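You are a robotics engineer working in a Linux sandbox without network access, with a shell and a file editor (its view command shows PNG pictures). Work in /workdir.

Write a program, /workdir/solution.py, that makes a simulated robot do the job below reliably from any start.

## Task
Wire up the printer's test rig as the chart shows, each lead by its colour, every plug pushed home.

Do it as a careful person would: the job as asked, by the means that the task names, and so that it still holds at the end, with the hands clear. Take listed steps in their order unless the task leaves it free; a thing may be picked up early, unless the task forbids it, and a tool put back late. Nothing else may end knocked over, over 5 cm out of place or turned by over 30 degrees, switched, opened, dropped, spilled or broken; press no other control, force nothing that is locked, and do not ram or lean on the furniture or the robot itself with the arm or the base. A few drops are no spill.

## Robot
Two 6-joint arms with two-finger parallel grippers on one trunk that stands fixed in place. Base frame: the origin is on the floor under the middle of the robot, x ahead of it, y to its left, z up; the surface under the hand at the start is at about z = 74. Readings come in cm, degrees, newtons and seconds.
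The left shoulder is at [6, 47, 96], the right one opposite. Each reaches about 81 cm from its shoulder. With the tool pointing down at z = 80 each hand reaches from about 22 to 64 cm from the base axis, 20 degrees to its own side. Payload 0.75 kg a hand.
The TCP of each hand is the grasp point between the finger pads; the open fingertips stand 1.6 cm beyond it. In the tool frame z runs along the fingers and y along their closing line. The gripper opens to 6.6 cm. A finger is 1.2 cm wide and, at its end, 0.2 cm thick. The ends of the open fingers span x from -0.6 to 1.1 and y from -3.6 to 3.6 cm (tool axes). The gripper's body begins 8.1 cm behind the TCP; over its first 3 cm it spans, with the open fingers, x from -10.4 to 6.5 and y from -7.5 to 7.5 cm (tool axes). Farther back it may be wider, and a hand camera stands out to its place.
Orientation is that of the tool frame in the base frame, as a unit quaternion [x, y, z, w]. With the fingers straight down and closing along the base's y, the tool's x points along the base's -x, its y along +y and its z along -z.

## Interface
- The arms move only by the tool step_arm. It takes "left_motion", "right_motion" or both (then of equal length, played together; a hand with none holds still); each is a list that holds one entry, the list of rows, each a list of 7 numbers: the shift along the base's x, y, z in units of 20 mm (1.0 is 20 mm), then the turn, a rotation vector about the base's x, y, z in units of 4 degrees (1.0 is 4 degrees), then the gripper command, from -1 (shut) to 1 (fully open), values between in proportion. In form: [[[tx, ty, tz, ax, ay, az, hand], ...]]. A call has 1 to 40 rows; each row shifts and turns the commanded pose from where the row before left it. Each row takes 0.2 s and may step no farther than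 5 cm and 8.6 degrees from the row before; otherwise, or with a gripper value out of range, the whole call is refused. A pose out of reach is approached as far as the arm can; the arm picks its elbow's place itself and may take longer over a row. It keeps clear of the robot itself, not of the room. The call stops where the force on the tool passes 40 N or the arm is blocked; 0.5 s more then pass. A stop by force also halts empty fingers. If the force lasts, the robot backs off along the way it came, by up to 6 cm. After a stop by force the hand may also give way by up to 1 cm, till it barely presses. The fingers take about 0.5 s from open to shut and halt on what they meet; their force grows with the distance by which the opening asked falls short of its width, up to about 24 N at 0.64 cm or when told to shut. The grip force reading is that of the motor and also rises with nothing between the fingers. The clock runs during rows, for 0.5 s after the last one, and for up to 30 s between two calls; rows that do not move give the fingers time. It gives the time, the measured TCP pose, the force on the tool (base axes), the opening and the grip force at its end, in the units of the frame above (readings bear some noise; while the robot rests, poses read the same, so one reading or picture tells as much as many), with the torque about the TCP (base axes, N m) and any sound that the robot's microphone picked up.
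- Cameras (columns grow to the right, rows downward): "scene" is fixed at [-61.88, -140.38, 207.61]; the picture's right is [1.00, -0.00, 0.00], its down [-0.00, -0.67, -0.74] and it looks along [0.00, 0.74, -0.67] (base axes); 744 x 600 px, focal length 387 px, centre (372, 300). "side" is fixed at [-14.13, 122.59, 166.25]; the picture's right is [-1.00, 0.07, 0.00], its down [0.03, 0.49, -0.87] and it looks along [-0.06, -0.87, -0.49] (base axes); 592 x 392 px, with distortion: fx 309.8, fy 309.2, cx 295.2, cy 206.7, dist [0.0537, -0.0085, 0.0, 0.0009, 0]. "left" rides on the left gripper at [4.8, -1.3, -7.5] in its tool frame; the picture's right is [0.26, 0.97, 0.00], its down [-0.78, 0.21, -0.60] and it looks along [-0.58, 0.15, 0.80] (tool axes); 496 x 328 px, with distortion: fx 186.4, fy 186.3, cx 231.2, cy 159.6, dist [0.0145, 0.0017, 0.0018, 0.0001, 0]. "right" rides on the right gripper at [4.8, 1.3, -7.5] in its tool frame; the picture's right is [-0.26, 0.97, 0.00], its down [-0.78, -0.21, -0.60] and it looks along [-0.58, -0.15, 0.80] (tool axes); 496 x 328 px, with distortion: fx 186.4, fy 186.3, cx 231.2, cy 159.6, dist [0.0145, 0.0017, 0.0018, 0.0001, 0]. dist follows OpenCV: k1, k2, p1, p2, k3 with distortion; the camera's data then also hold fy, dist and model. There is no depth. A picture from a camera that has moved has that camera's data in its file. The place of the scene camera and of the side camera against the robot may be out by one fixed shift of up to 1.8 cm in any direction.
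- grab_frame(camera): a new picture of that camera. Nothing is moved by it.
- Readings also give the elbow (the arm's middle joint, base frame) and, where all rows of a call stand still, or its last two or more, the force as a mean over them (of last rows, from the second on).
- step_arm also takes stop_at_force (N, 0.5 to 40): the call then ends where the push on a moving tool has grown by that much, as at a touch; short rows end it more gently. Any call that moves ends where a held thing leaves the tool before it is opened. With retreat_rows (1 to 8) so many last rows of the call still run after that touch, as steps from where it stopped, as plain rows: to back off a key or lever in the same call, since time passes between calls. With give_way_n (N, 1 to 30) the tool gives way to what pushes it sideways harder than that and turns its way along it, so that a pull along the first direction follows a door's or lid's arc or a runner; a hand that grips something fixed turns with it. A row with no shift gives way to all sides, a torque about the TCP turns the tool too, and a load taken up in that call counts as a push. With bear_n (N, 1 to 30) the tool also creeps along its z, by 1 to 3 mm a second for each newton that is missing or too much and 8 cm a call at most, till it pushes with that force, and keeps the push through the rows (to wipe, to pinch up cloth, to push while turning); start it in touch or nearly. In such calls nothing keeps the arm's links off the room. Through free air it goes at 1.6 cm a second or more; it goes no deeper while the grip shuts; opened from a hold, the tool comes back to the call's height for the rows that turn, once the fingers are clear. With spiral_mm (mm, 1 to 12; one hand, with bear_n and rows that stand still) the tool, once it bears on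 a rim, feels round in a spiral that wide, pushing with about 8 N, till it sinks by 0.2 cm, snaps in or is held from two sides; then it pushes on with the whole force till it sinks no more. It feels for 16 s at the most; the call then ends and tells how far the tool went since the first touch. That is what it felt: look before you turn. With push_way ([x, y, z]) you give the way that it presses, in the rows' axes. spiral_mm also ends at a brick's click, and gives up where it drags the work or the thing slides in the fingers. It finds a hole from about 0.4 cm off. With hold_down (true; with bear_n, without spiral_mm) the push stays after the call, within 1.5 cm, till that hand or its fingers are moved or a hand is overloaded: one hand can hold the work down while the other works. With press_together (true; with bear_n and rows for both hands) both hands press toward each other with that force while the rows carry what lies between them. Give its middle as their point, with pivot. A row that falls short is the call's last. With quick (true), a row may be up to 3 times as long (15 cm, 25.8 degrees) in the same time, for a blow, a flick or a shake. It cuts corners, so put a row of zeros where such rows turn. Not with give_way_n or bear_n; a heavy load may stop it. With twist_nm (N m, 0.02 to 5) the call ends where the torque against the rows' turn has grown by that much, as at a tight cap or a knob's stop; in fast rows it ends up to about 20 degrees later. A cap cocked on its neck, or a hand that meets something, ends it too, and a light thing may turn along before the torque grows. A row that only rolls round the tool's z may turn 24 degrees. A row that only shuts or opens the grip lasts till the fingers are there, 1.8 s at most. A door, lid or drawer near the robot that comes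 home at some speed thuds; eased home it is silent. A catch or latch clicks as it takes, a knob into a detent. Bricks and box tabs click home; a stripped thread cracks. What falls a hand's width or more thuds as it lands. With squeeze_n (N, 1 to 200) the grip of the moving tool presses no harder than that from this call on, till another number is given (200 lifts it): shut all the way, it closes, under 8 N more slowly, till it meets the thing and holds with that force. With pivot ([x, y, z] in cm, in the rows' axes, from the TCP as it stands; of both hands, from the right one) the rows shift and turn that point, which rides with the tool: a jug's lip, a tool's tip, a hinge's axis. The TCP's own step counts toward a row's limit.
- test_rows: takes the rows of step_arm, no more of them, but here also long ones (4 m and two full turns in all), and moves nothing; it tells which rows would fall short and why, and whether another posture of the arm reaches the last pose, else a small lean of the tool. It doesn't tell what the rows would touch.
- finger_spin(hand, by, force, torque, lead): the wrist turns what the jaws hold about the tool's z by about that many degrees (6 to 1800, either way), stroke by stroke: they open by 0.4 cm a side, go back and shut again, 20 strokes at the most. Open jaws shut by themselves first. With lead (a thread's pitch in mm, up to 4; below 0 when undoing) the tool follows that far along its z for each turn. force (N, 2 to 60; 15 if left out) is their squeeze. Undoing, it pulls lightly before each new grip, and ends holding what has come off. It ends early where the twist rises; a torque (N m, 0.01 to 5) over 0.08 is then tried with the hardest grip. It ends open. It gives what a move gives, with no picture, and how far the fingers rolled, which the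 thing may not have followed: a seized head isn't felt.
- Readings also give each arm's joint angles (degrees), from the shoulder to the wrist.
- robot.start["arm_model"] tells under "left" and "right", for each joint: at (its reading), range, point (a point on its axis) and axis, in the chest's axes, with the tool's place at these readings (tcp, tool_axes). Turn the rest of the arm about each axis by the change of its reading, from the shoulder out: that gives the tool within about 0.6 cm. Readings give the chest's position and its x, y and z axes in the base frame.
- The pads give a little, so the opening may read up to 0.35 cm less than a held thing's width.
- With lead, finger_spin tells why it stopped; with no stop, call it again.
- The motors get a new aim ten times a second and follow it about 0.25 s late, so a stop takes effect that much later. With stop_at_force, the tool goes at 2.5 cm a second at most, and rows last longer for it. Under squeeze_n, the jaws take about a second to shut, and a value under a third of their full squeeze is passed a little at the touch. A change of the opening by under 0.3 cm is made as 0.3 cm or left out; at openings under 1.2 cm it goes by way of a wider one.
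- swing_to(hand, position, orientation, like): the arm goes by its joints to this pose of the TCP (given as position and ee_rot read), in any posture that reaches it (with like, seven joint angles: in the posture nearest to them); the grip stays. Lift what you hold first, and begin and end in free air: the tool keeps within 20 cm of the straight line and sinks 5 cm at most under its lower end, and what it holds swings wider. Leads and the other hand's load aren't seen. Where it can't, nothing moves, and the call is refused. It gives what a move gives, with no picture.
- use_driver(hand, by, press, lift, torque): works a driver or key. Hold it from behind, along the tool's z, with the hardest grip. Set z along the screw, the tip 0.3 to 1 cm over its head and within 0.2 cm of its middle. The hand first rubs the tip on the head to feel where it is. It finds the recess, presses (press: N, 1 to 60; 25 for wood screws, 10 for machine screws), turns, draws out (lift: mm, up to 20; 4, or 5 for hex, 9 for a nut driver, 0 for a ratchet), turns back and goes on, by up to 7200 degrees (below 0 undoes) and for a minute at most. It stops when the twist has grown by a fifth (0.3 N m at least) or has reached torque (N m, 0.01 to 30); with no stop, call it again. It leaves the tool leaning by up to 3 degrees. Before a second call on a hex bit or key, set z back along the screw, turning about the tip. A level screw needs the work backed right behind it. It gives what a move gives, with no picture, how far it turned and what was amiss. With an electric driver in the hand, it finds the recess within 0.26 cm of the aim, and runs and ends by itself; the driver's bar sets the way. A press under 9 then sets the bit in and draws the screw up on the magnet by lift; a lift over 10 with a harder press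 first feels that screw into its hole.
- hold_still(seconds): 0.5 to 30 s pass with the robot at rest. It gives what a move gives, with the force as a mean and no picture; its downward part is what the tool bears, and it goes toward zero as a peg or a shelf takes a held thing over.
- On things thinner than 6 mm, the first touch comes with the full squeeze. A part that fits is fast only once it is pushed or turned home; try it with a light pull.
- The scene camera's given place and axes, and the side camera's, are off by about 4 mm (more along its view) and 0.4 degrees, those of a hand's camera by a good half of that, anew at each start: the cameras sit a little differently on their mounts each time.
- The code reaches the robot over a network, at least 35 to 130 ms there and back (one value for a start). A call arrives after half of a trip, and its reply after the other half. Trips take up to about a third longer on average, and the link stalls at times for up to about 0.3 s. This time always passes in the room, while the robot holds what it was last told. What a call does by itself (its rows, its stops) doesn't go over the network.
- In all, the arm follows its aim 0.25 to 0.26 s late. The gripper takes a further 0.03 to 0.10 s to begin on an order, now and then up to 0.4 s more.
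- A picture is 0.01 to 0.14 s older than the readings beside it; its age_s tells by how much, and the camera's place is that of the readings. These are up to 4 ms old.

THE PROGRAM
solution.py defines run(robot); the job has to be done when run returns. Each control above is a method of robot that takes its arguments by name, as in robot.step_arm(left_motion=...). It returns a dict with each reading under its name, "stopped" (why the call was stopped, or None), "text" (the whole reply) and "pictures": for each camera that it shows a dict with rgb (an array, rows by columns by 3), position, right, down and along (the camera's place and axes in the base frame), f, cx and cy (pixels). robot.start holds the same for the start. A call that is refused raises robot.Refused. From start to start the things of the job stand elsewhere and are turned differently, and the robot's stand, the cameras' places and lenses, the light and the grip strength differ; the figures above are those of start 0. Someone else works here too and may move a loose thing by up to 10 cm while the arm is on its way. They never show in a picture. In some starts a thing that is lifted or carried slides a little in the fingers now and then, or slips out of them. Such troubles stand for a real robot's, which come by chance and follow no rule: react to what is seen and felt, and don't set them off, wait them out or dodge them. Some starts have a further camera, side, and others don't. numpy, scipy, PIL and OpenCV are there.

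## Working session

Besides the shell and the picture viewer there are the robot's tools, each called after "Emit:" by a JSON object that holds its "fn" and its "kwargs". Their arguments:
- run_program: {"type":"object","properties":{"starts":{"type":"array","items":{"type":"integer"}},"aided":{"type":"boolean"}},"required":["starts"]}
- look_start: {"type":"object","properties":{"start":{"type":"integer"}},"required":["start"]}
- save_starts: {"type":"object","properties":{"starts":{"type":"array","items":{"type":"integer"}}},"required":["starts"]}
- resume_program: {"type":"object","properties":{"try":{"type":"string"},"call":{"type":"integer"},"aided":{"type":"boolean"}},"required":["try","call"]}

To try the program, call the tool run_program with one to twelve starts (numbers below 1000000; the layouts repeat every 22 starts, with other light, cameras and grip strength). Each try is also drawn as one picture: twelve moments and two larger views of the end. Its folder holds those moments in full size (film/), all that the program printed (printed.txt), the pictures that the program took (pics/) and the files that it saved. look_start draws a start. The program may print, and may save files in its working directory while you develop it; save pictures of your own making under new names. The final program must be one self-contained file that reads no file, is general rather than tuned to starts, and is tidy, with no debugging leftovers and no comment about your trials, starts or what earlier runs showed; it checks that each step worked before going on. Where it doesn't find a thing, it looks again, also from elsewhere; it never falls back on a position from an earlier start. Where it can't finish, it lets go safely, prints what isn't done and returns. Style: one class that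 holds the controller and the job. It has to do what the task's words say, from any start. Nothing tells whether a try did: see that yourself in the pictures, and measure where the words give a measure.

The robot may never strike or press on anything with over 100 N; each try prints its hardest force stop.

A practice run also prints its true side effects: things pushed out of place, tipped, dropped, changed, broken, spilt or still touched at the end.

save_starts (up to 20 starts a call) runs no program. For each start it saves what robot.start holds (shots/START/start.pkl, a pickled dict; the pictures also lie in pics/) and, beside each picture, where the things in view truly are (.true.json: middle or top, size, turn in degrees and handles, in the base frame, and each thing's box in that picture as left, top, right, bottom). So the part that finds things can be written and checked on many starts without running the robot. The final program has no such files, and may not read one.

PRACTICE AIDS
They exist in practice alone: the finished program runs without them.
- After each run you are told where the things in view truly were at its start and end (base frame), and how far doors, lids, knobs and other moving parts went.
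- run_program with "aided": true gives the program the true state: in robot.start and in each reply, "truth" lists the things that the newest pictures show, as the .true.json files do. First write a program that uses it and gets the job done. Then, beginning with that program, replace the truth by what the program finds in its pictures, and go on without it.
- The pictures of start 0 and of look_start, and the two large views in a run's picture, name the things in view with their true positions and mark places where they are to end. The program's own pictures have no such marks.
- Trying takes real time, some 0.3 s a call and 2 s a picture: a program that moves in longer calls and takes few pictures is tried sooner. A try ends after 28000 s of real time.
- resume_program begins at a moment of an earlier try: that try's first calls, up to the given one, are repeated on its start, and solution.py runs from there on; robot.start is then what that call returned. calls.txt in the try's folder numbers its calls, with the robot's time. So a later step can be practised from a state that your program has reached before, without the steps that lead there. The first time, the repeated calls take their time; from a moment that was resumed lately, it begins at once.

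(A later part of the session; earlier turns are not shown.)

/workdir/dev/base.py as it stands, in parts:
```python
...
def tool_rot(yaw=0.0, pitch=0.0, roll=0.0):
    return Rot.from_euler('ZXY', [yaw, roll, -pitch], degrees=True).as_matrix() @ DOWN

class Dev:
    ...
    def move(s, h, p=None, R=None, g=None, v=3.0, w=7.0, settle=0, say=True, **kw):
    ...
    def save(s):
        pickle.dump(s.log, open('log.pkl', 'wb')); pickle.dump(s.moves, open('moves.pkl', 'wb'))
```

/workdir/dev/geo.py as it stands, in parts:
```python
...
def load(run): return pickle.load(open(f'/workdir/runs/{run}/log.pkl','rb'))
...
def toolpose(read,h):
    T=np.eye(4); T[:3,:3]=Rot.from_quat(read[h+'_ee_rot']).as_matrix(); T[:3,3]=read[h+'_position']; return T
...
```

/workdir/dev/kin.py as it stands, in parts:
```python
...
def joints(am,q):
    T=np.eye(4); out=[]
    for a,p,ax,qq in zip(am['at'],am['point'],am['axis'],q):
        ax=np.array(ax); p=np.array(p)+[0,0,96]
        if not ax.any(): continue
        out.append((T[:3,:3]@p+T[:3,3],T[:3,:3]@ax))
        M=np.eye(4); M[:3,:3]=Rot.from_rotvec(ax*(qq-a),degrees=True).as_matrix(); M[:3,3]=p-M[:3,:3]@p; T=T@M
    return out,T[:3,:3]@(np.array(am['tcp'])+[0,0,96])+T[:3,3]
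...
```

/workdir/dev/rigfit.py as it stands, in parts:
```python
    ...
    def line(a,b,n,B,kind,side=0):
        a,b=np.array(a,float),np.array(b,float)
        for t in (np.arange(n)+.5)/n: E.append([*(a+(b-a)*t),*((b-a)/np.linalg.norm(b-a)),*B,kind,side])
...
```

View /workdir/v/a.png

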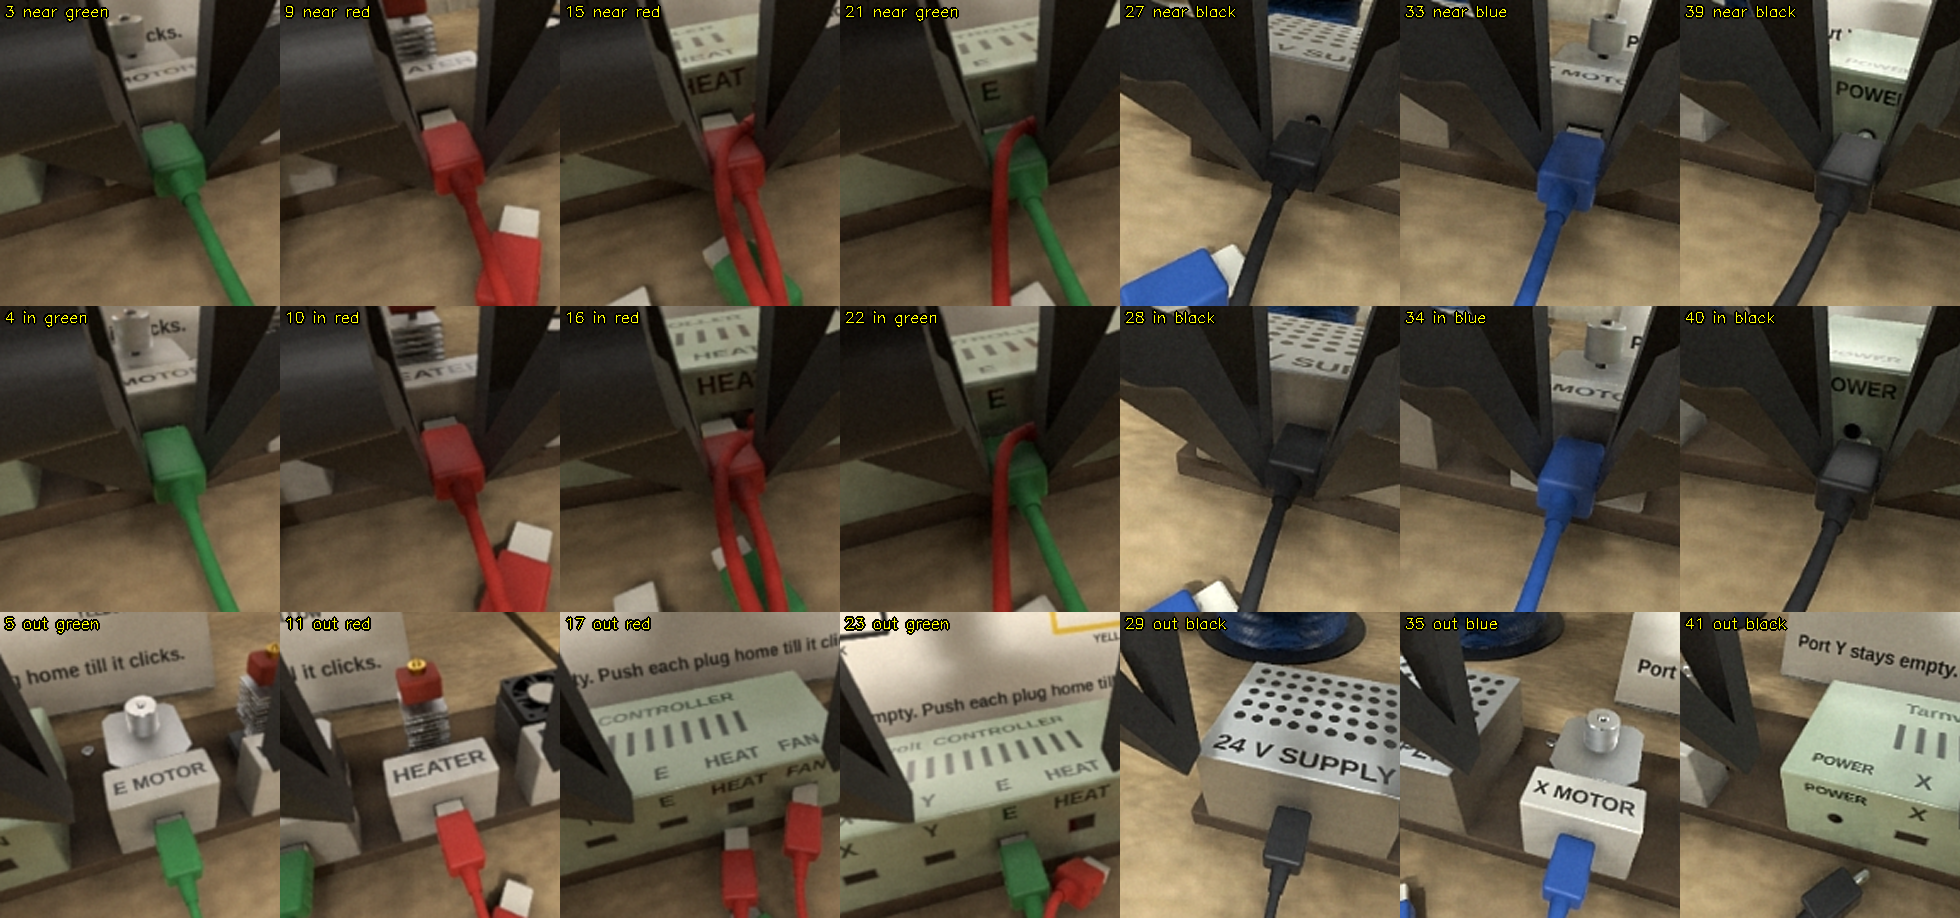

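```bash
cd /workdir; sed -n 49,56p runs/007_start5/printed.txt | cut -c1-200; cat > dev/stiff.py <<'EOF'
from kin import *
M=pickle.load(open('/workdir/runs/007_start5/moves.pkl','rb')); st=pickle.load(open('/workdir/shots/5/start.pkl','rb'))
im=np.full((800,1800,3),255,np.uint8)
for hi,h in enumerate(('right','left')):
    D=[];prev=None
    for hh,(p,R),r in M:
        if hh!=h: continue
        q=np.array(r[h+'_joint angles']); ax,tcp=joints(st['arm_model'][h],q)
        J=np.array([np.r_[np.cross(a,tcp-o)/100,a] for o,a in ax]).T
        T=toolpose(r,h); e=np.r_[(p-T[:3,3])/100,Rot.from_matrix(R@T[:3,:3].T).as_rotvec()]
        q=q[[0,1,3,4,5,6]]
        if prev is not None and not r['stopped'] and 'went since' not in r['text']: D.append((np.degrees(np.linalg.solve(J,e)),-J.T@np.r_[r[h+'_wrist_force'],r[h+'_moment']],q-prev))
        prev=q
        if 'out of reach' in r['text'] or ('went since' in r['text'] and not r['stopped']): break
    D=np.array(D); print(h,len(D))
    for j in range(6):
        e,t,dq=D[:,0,j],D[:,1,j],D[:,2,j]; k=np.polyfit(e,t,1)
        print(j,'Nm/deg',k.round(3),'res',np.std(t-np.polyval(k,e)).round(2),'e+',np.percentile(e[dq>.5],[15,50,85]),'e-',np.percentile(e[dq<-.5],[15,50,85]),'t+',np.median(t[dq>.5]).round(2),'t-',np.median(t[dq<-.5]).round(2))
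        c=np.array([j*300+150,hi*400+200]); cv2.line(im,c-[140,0],c+[140,0],(0,0,0)); cv2.line(im,c-[0,190],c+[0,190],(0,0,0))
        for a,b,d in zip(e,t,dq): cv2.circle(im,np.int32(c+[a*50,-b/abs(t).max()*180]),2,(0,0,255) if d>.3 else (255,0,0) if d<-.3 else (0,150,0),-1)
cv2.imwrite('/workdir/v/a.png',im)
print([r['heard'] for _,_,r in M if 'heard' in r])
EOF
python3 dev/stiff.py
```

```text
    shut [44.7, 16.3, 74.6] 26.0 90 tcp [43.24 16.64 75.88] 1.5 [-5.7, 7.1, 5.0]
    lift [44.5, 16.6, 78.5] 26.0 90 tcp [43.08 16.85 79.67] 1.5 [-0.6, 0.8, -4.0]
    front [48.4, 29.0, 77.2] -4.0 89 tcp [46.91 30.12 78.43] 1.5 [-0.1, 0.7, -4.5]
    near [51.1, 29.9, 77.4] 1.0 90 tcp [49.61 30.96 78.54] 1.5 [1.4, -1.5, -0.9]
       ['the left tool went since the first touch: [0.76, -0.04, -0.08]', 'heard: snap', 'stopped in row 3 (left hand): it sank and bears again, or is held from two sides; the commanded pose is now th
    in [52.3, 30.0, 77.4] 2.0 91 tcp [50.79 30.78 78.47] 1.48 [-0.7, -0.5, 4.4]
    push [52.3, 29.9, 77.4] 3.0 90 tcp [50.81 30.68 78.49] 1.48 [-21.1, 8.7, 10.3]
    push [52.2, 29.9, 77.3] 3.0 96 tcp [50.88 30.6  78.16] 1.5 [-33.4, 12.3, 16.9]
right 67
0 Nm/deg [0.84 0.32] res 0.58 e+ [-0.42 -0.09  0.01] e- [-0.63 -0.3  -0.1 ] t+ 0.61 t- 0.21
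1 Nm/deg [ 0.24 -0.61] res 1.5 e+ [0.37 1.24 2.61] e- [-1.22 -0.58 -0.05] t+ -0.54 t- -2.09
2 Nm/deg [ 0.06 -1.69] res 2.26 e+ [-1.66 -1.15  0.58] e- [-3.78 -1.84 -0.78] t+ 2.14 t- -3.45
3 Nm/deg [ 0.08 -0.29] res 0.33 e+ [-0.08  0.76  1.7 ] e- [-0.11  0.59  1.46] t+ -0.27 t- -0.02
4 Nm/deg [-0.01 -1.2 ] res 1.47 e+ [-0.46  0.7   3.11] e- [-0.97 -0.58  1.27] t+ -1.61 t- 0.18
5 Nm/deg [ 0.01 -0.01] res 0.07 e+ [-0.59 -0.28  0.26] e- [-1.33 -0.55 -0.32] t+ 0.02 t- -0.02
left 50
0 Nm/deg [0.28 0.15] res 0.5 e+ [0.28 0.57 1.04] e- [-0.26 -0.13 -0.04] t+ 0.73 t- -0.05
1 Nm/deg [ 0.89 -0.21] res 0.84 e+ [0.34 0.66 1.04] e- [-0.97 -0.71 -0.53] t+ 0.02 t- -1.07
2 Nm/deg [1.72 0.02] res 1.65 e+ [-1.04  0.66  0.72] e- [-2.03 -1.4  -0.69] t+ 1.5 t- -2.87
3 Nm/deg [-0.03 -0.12] res 0.22 e+ [-1.64  0.17  0.93] e- [-4.79 -2.48  0.94] t+ -0.24 t- 0.04
4 Nm/deg [-0.17 -0.7 ] res 1.32 e+ [-0.22  0.58  1.01] e- [-1.21 -0.71  0.61] t+ -1.38 t- 0.2
5 Nm/deg [ 0.01 -0.01] res 0.06 e+ [-0.74  2.4   4.9 ] e- [-0.93 -0.46  1.9 ] t+ 0.05 t- -0.07
['snap', 'snap']
```

View /workdir/v/a.png

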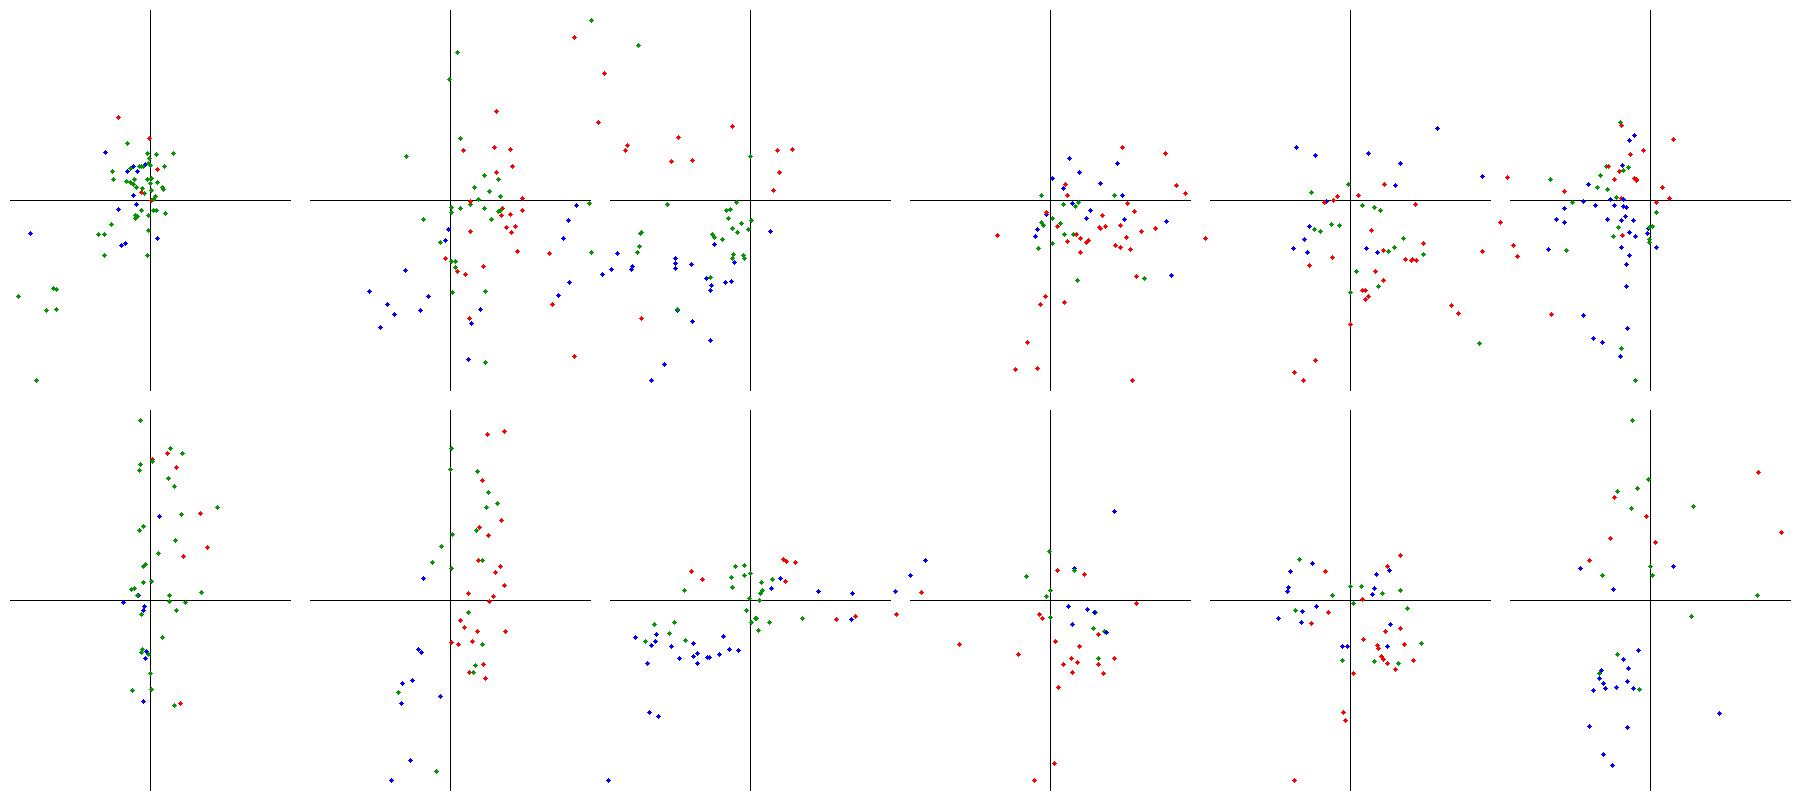

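```bash
cd /workdir; cat > dev/e6.py <<'EOF'
def run(robot):
    d = Dev(robot); rng=np.random.default_rng(0); h='right'
    for c in ([44,-24,82],[44,-5,82]):
        p=np.array(c,float); a=np.array([0,28.,0])
        for k in range(60):
            s=(1,.3,.1)[k%3]
            p=(np.array(c) if s==1 else p)+rng.uniform(-2,2,3)*s; a=(np.array([0,28.,0]) if s==1 else a)+rng.uniform(-6,6,3)*s
            d.move(h,p,tool_rot(*a),say=False)
        for k in range(4): d.move(h,say=False)
    d.save()
EOF
cat dev/base.py dev/e6.py > solution.py
```

```text
(no output)
```

Emit:
{"fn": "run_program", "kwargs": {"starts": [5,6]}}

```text
start 5: the program ran to its end; ended at 114 s after 128 calls; force stops 0; side effects: none; picture: runs/008_start5/film.png
truly, at the start (base frame, cm): black lead middle [35.3, 9.2, 74.3]; black plug middle [44.2, 17.1, 74.6], turned -61.0 degrees; black plug middle [46.7, 12.7, 74.6], turned -61.0 degrees; blue lead middle [36.0, 36.4, 74.3]; blue plug middle [46.9, 31.6, 74.6], turned -125.0 degrees; blue plug middle [44.0, 27.6, 74.6], turned -126.0 degrees; green lead middle [32.8, -7.8, 74.3]; green plug middle [44.4, -5.1, 74.6], turned -89.0 degrees; green plug middle [44.5, -10.1, 74.6], turned -89.0 degrees; red lead middle [35.8, -20.4, 74.3]; red plug middle [47.7, -22.2, 74.6], turned -111.0 degrees; red plug middle [46.0, -26.9, 74.6], turned -111.0 degrees; yellow lead middle [34.4, 0.2, 74.3]; yellow plug middle [45.2, 5.5, 74.6], turned -76.0 degrees; yellow plug middle [46.4, 0.6, 74.6], turned -76.0 degrees
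truly, at the end (base frame, cm): black lead middle [35.3, 9.2, 74.3]; black plug middle [44.2, 17.1, 74.6], turned -61.0 degrees; black plug middle [46.7, 12.7, 74.6], turned -61.0 degrees; blue lead middle [36.0, 36.4, 74.3]; blue plug middle [46.9, 31.6, 74.6], turned -125.0 degrees; blue plug middle [44.0, 27.6, 74.6], turned -126.0 degrees; green lead middle [32.8, -7.8, 74.3]; green plug middle [44.4, -5.1, 74.6], turned -89.0 degrees; green plug middle [44.5, -10.1, 74.6], turned -89.0 degrees; red lead middle [35.8, -20.4, 74.3]; red plug middle [47.7, -22.2, 74.6], turned -111.0 degrees; red plug middle [46.0, -26.9, 74.6], turned -111.0 degrees; yellow lead middle [34.4, 0.2, 74.3]; yellow plug middle [45.2, 5.5, 74.6], turned -76.0 degrees; yellow plug middle [46.4, 0.6, 74.6], turned -76.0 degrees; wiring chart middle [76.5, -1.2, 87.3], turned -93.0 degrees

start 6: the program ran to its end; ended at 110 s after 128 calls; force stops 0; side effects: none; picture: runs/008_start6/film.png
truly, at the start (base frame, cm): black lead middle [28.9, 19.3, 74.4]; black plug middle [40.1, 14.5, 74.6], turned -126.0 degrees; black plug middle [36.6, 10.4, 74.6], turned -124.0 degrees; blue lead middle [25.9, 32.4, 74.3]; blue plug middle [36.8, 27.7, 74.6], turned -126.0 degrees; blue plug middle [33.9, 23.6, 74.6], turned -126.0 degrees; green lead middle [38.8, -3.1, 74.3]; green plug middle [49.1, 2.9, 74.6], turned -72.0 degrees; green plug middle [50.7, -1.9, 74.6], turned -72.0 degrees; red lead middle [30.7, -14.0, 74.3]; red plug middle [41.5, -19.5, 74.6], turned -129.0 degrees; red plug middle [38.4, -23.4, 74.6], turned -129.0 degrees; yellow lead middle [33.1, 11.3, 74.3]; yellow plug middle [44.6, 8.5, 74.6], turned -120.0 degrees; yellow plug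 middle [42.7, 3.8, 74.6], turned -117.0 degrees; thumb nut middle [41.5, 47.0, 74.5], turned -90.0 degrees
truly, at the end (base frame, cm): black lead middle [28.9, 19.3, 74.4]; black plug middle [40.1, 14.5, 74.6], turned -126.0 degrees; black plug middle [36.6, 10.4, 74.6], turned -124.0 degrees; blue lead middle [25.9, 32.4, 74.3]; blue plug middle [36.8, 27.7, 74.6], turned -126.0 degrees; blue plug middle [33.9, 23.6, 74.6], turned -126.0 degrees; green lead middle [38.8, -3.1, 74.3]; green plug middle [49.1, 2.9, 74.6], turned -72.0 degrees; green plug middle [50.7, -1.9, 74.6], turned -72.0 degrees; red lead middle [30.7, -14.0, 74.3]; red plug middle [41.5, -19.5, 74.6], turned -129.0 degrees; red plug middle [38.4, -23.4, 74.6], turned -129.0 degrees; yellow lead middle [33.1, 11.3, 74.3]; yellow plug middle [44.6, 8.5, 74.6], turned -120.0 degrees; yellow plug middle [42.7, 3.8, 74.6], turned -117.0 degrees; wiring chart middle [75.6, -7.3, 87.3], turned -96.0 degrees
```

```bash
cd /workdir; cat > dev/stiff.py <<'EOF'
from kin import *
im=np.full((1200,1800,3),255,np.uint8); h='right'
for hi,s in enumerate((5,6)):
    M=pickle.load(open(f'/workdir/runs/008_start{s}/moves.pkl','rb')); st=pickle.load(open(f'/workdir/shots/{s}/start.pkl','rb'))
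    D=[];prev=None;W=[]
    for hh,(p,R),r in M:
        q=np.array(r[h+'_joint angles']); ax,tcp=joints(st['arm_model'][h],q)
        J=np.array([np.r_[np.cross(a,tcp-o)/100,a] for o,a in ax]).T
        T=toolpose(r,h); e=np.r_[(p-T[:3,3])/100,Rot.from_matrix(R@T[:3,:3].T).as_rotvec()]
        q=q[[0,1,3,4,5,6]]; w=np.r_[r[h+'_wrist_force'],r[h+'_moment']]
        if prev is not None: D.append((np.degrees(np.linalg.solve(J,e)),-J.T@w,q-prev)); W.append((J,w))
        prev=q
    D=np.array(D); print(h,len(D)); print(D[58:63,0])
    A=np.array([-np.linalg.inv(J).T*e for (J,w),e in zip(W,D[:,0])]); F=np.array([w for J,w in W])
    for sl in (slice(0,3),slice(3,6)):
        k=np.linalg.lstsq(A[:,sl].reshape(-1,6),F[:,sl].ravel())[0]; print('K',k,np.std(A[:,sl]@k-F[:,sl],0),np.std(F[:,sl],0))
    for j in range(6):
        e,t,dq=D[:,0,j],D[:,1,j],D[:,2,j]; k=np.polyfit(e,t,1)
        print(j,'Nm/deg',k.round(3),'res',np.std(t-np.polyval(k,e)).round(2),'e+',np.percentile(e[dq>.5],[15,50,85]),'e-',np.percentile(e[dq<-.5],[15,50,85]))
        for row,(X,Y) in enumerate(((e*80,t/abs(t).max()*140),(np.clip(dq*30,-140,140),e*80))):
            c=np.array([j*300+150,hi*600+row*300+150]); cv2.line(im,c-[140,0],c+[140,0],(0,0,0)); cv2.line(im,c-[0,140],c+[0,140],(0,0,0))
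            for n,(a,b) in enumerate(zip(X,Y)): cv2.circle(im,np.int32(c+[a,-b]),2,(0,0,255) if n<63 else (255,0,0),-1)
cv2.imwrite('/workdir/v/a.png',im)
EOF
python3 dev/stiff.py
```

```text
right 127
[[ 0.48 -0.11 -1.59 -0.26  0.71  0.38]
 [ 0.51 -0.04 -1.57 -0.43  0.75  0.56]
 [ 0.52 -0.07 -1.48 -0.48  0.71  0.62]
 [ 0.53 -0.   -1.59 -0.35  0.91  0.6 ]
 [ 0.52 -0.01 -1.53 -0.39  0.86  0.64]]
K [-0.37  2.33 -0.2   0.06  0.78 -0.03] [3.36 3.88 1.76] [4.58 6.01 2.77]
K [ 0.07  0.06  0.01 -0.   -0.01  0.  ] [0.08 0.05 0.07] [0.08 0.06 0.07]
0 Nm/deg [0.24 0.02] res 0.64 e+ [0.08 0.26 0.46] e- [-0.18  0.08  0.17]
1 Nm/deg [ 0.5  -0.77] res 0.86 e+ [0.86 1.1  1.37] e- [-0.69 -0.5   0.03]
2 Nm/deg [2.48 3.71] res 1.25 e+ [-1.35 -0.98 -0.67] e- [-2.7  -2.14 -1.82]
3 Nm/deg [-0.02 -0.08] res 0.25 e+ [-0.44  0.32  0.75] e- [-0.49 -0.04  0.45]
4 Nm/deg [-1.1   0.96] res 1.22 e+ [0.88 1.14 1.65] e- [0.55 0.72 1.03]
5 Nm/deg [ 0.02 -0.01] res 0.06 e+ [-0.15  0.17  1.07] e- [-0.73 -0.25  0.82]
right 127
[[ 0.47 -0.26 -1.43  0.19  0.8  -0.02]
 [ 0.47 -0.25 -1.39  0.15  0.75  0.03]
 [ 0.46 -0.22 -1.39  0.11  0.75  0.18]
 [ 0.5  -0.23 -1.41  0.12  0.78  0.2 ]
 [ 0.48 -0.23 -1.35  0.07  0.73  0.24]]
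K [-0.27  2.29 -0.29  0.13  0.95 -0.09] [3.34 3.71 1.5 ] [4.48 5.86 2.86]
K [ 0.07  0.02  0.01  0.   -0.01 -0.  ] [0.06 0.05 0.06] [0.06 0.05 0.06]
0 Nm/deg [ 0.86 -0.08] res 0.64 e+ [0.32 0.5  0.7 ] e- [-0.18  0.11  0.22]
1 Nm/deg [ 0.68 -0.9 ] res 0.77 e+ [1.1  1.29 1.34] e- [-0.58 -0.42  0.05]
2 Nm/deg [2.25 3.42] res 1.21 e+ [-1.42 -1.02 -0.67] e- [-2.9  -2.36 -1.76]
3 Nm/deg [-0.06 -0.07] res 0.22 e+ [-0.96  0.18  0.82] e- [-0.55 -0.02  0.5 ]
4 Nm/deg [-1.73  1.69] res 1.12 e+ [0.96 1.29 1.54] e- [0.57 0.82 1.05]
5 Nm/deg [ 0.02 -0.01] res 0.05 e+ [-0.2   0.26  1.24] e- [-0.61  0.14  1.25]
```

View /workdir/v/a.png

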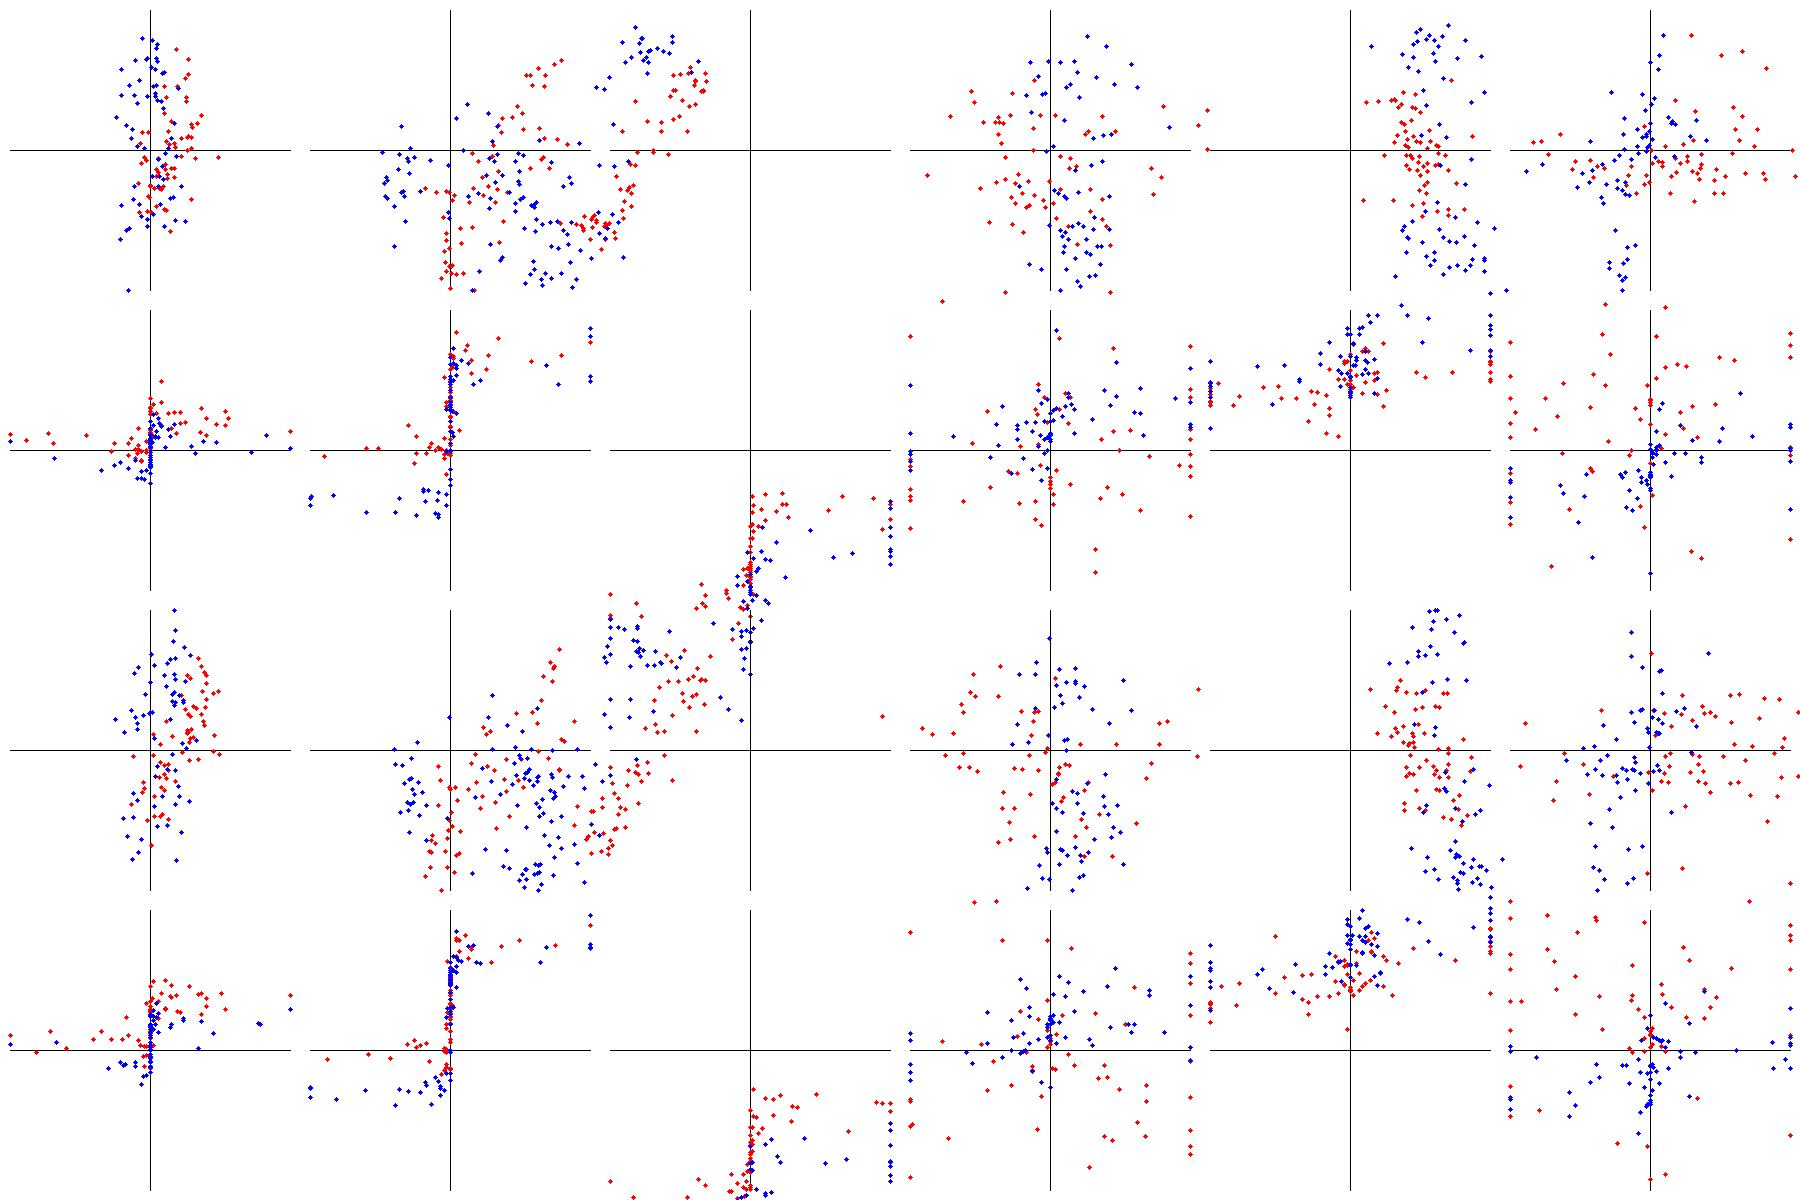

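```bash
cd /workdir && ls && ls dev runs && cat dev/base.py && cat dev/geo.py && cat dev/kin.py
```

```text
dev
pics
runs
shots
solution.py
start0
v
dev:
V.pkl
base.py
e1.py
e2.py
e3.py
e4.py
e5.py
e6.py
fing.py
fing2.py
fing3.py
geo.py
joint.py
kin.py
mont.py
par.json
rigfit.py
rough.py
showlog.py
stiff.py

runs:
003_start5
004_start1
004_start13
004_start16
005_start5
006_start5
007_start5
008_start5
008_start6
import time, pickle, os
import numpy as np, cv2
from scipy.spatial.transform import Rotation as Rot

DOWN = np.diag([-1.0, 1.0, -1.0])
def tool_rot(yaw=0.0, pitch=0.0, roll=0.0):
    return Rot.from_euler('ZXY', [yaw, roll, -pitch], degrees=True).as_matrix() @ DOWN

class Dev:
    def __init__(s, robot):
        s.r = robot; s.last = robot.start
        s.cmd = {h: s.pose(h) for h in ('left', 'right')}
        s.grip = {h: 1.0 if s.last[h+'_finger_gap']>3 else -1.0 for h in ('left', 'right')}
        s.log = []; s.moves = []
    def pose(s, h):
        return np.array(s.last[h + '_position'], float), Rot.from_quat(s.last[h + '_ee_rot']).as_matrix()
    def rows(s, h, p, R, g, v=3.0, w=7.0, settle=0):
        p0, R0 = s.cmd[h]
        d = np.array(p, float) - p0; rv = Rot.from_matrix(R @ R0.T).as_rotvec(degrees=True)
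        n = max(1, int(np.ceil(max(np.linalg.norm(d) / v, np.linalg.norm(rv) / w))))
        return [[*(d / n / 2), *(rv / n / 4), g]] * n + [[0, 0, 0, 0, 0, 0, g]] * settle
    def move(s, h, p=None, R=None, g=None, v=3.0, w=7.0, settle=0, say=True, **kw):
        p = s.cmd[h][0] if p is None else np.array(p, float); R = s.cmd[h][1] if R is None else R
        g = s.grip[h] if g is None else g
        rows = [[float(x) for x in r] for r in s.rows(h, p, R, g, v, w, settle)]
        t = time.time()
        s.last = s.r.step_arm(**{h + '_motion': [rows]}, **kw)
        s.cmd[h] = (p, R); s.grip[h] = g
        if 'commanded pose is now' in s.last['text']: s.cmd[h] = s.pose(h)
        s.moves.append((h, s.cmd[h], {k: v for k, v in s.last.items() if k not in ('pictures',)}))
        x=[l for l in s.last['text'].split('\n') if not l.startswith(('left_','right_','right j','left j','chest','t:','stops so'))]
        if x: print('      ',x)
        if say: s.say(h, f'({time.time()-t:.1f}s {len(rows)} rows)')
        return s.last
    def say(s, h, extra=''):
        p, R = s.pose(h); L = s.last
        print(f"t={L['t']} {h} cmd {np.round(s.cmd[h][0],2)} err {np.round(p-s.cmd[h][0],2)} rot {np.round(Rot.from_matrix(R@s.cmd[h][1].T).as_rotvec(degrees=True),1)} F {L[h+'_wrist_force']} gap {L[h+'_finger_gap']} gf {L[h+'_grip_force']} stop {L['stopped']} {extra}")
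    def snap(s, cam, tag=''):
        r = s.r.grab_frame(camera=cam)
        pic = {k: r['pictures'][cam][k] for k in r['pictures'][cam].keys()}
        s.log.append(dict(tag=tag, cam=cam, pic=pic, read={k: v for k, v in {**s.last, **r}.items() if k not in ('pictures', 'arm_model')}))
        return r
    def save(s):
        pickle.dump(s.log, open('log.pkl', 'wb')); pickle.dump(s.moves, open('moves.pkl', 'wb'))
import numpy as np, cv2, pickle
from scipy.spatial.transform import Rotation as Rot
def load(run): return pickle.load(open(f'/workdir/runs/{run}/log.pkl','rb'))
def campose(pic):
    R=np.array([pic['right'],pic['down'],pic['along']],float).T
    u,_,vt=np.linalg.svd(R); T=np.eye(4); T[:3,:3]=u@vt; T[:3,3]=pic['position']; return T
def toolpose(read,h):
    T=np.eye(4); T[:3,:3]=Rot.from_quat(read[h+'_ee_rot']).as_matrix(); T[:3,3]=read[h+'_position']; return T
def Kd(pic):
    return np.array([[pic['f'],0,pic['cx']],[0,pic.get('fy',pic['f']),pic['cy']],[0,0,1.]]), np.array(pic.get('dist',np.zeros(5)),float)
def proj(pic,T,P):
    Q=(np.asarray(P,float)-T[:3,3])@T[:3,:3]
    x,y=Q[...,0]/Q[...,2],Q[...,1]/Q[...,2]
    k1,k2,p1,p2,k3=pic.get('dist',np.zeros(5)); r=x*x+y*y; g=1+r*(k1+r*(k2+r*k3))
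    return np.stack([pic['f']*(x*g+2*p1*x*y+p2*(r+2*x*x))+pic['cx'],pic.get('fy',pic['f'])*(y*g+p1*(r+2*y*y)+2*p2*x*y)+pic['cy']],-1)
def rays(pic,T,uv):
    K,d=Kd(pic); n=cv2.undistortPoints(np.asarray(uv,float).reshape(-1,1,2),K,d)[:,0]
    return np.c_[n,np.ones(len(n))]@T[:3,:3].T
def onplane(pic,T,uv,ax,val):
    d=rays(pic,T,uv); return T[:3,3]+d*((val-T[ax,3])/d[:,ax])[:,None]
def unflip(uv): return np.array([495,327])-np.asarray(uv,float)
from rigfit import *
import json,warnings; warnings.simplefilter('ignore')
par=json.load(open('/workdir/dev/par.json')); E,B=model(par)
V=pickle.load(open('/workdir/dev/V.pkl','rb'))
def joints(am,q):
    T=np.eye(4); out=[]
    for a,p,ax,qq in zip(am['at'],am['point'],am['axis'],q):
        ax=np.array(ax); p=np.array(p)+[0,0,96]
        if not ax.any(): continue
        out.append((T[:3,:3]@p+T[:3,3],T[:3,:3]@ax))
        M=np.eye(4); M[:3,:3]=Rot.from_rotvec(ax*(qq-a),degrees=True).as_matrix(); M[:3,3]=p-M[:3,:3]@p; T=T@M
    return out,T[:3,:3]@(np.array(am['tcp'])+[0,0,96])+T[:3,3]
if __name__=='__main__':
  for run in ('004_start16','004_start13'):
    L=load(run); st=pickle.load(open(f'/workdir/shots/{run.split("start")[1]}/start.pkl','rb'))
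    for v in V:
        if v['run']!=run or v['good']<.85: continue
        l=L[v['k']]; h=l['cam']; Tc=twist(v['T0'],v['x']); Tc[:3,3]+=[54.2,2.5,74]; Tt=Tc@np.linalg.inv(NOM(h)); Tr=toolpose(l['read'],h)
        print(run[-2:],h[0],v['k'],Tr[:3,3].round(0),np.array(l['read'][h+'_joint angles'])[[0,1,3,4,5,6]].round(0),'rot',Rot.from_matrix(Tt[:3,:3]@Tr[:3,:3].T).as_rotvec(degrees=True).round(1),'pos',Tt[:3,3]-Tr[:3,3],v['n'],'fk',joints(st['arm_model'][h],l['read'][h+'_joint angles'])[1]-Tr[:3,3])
```

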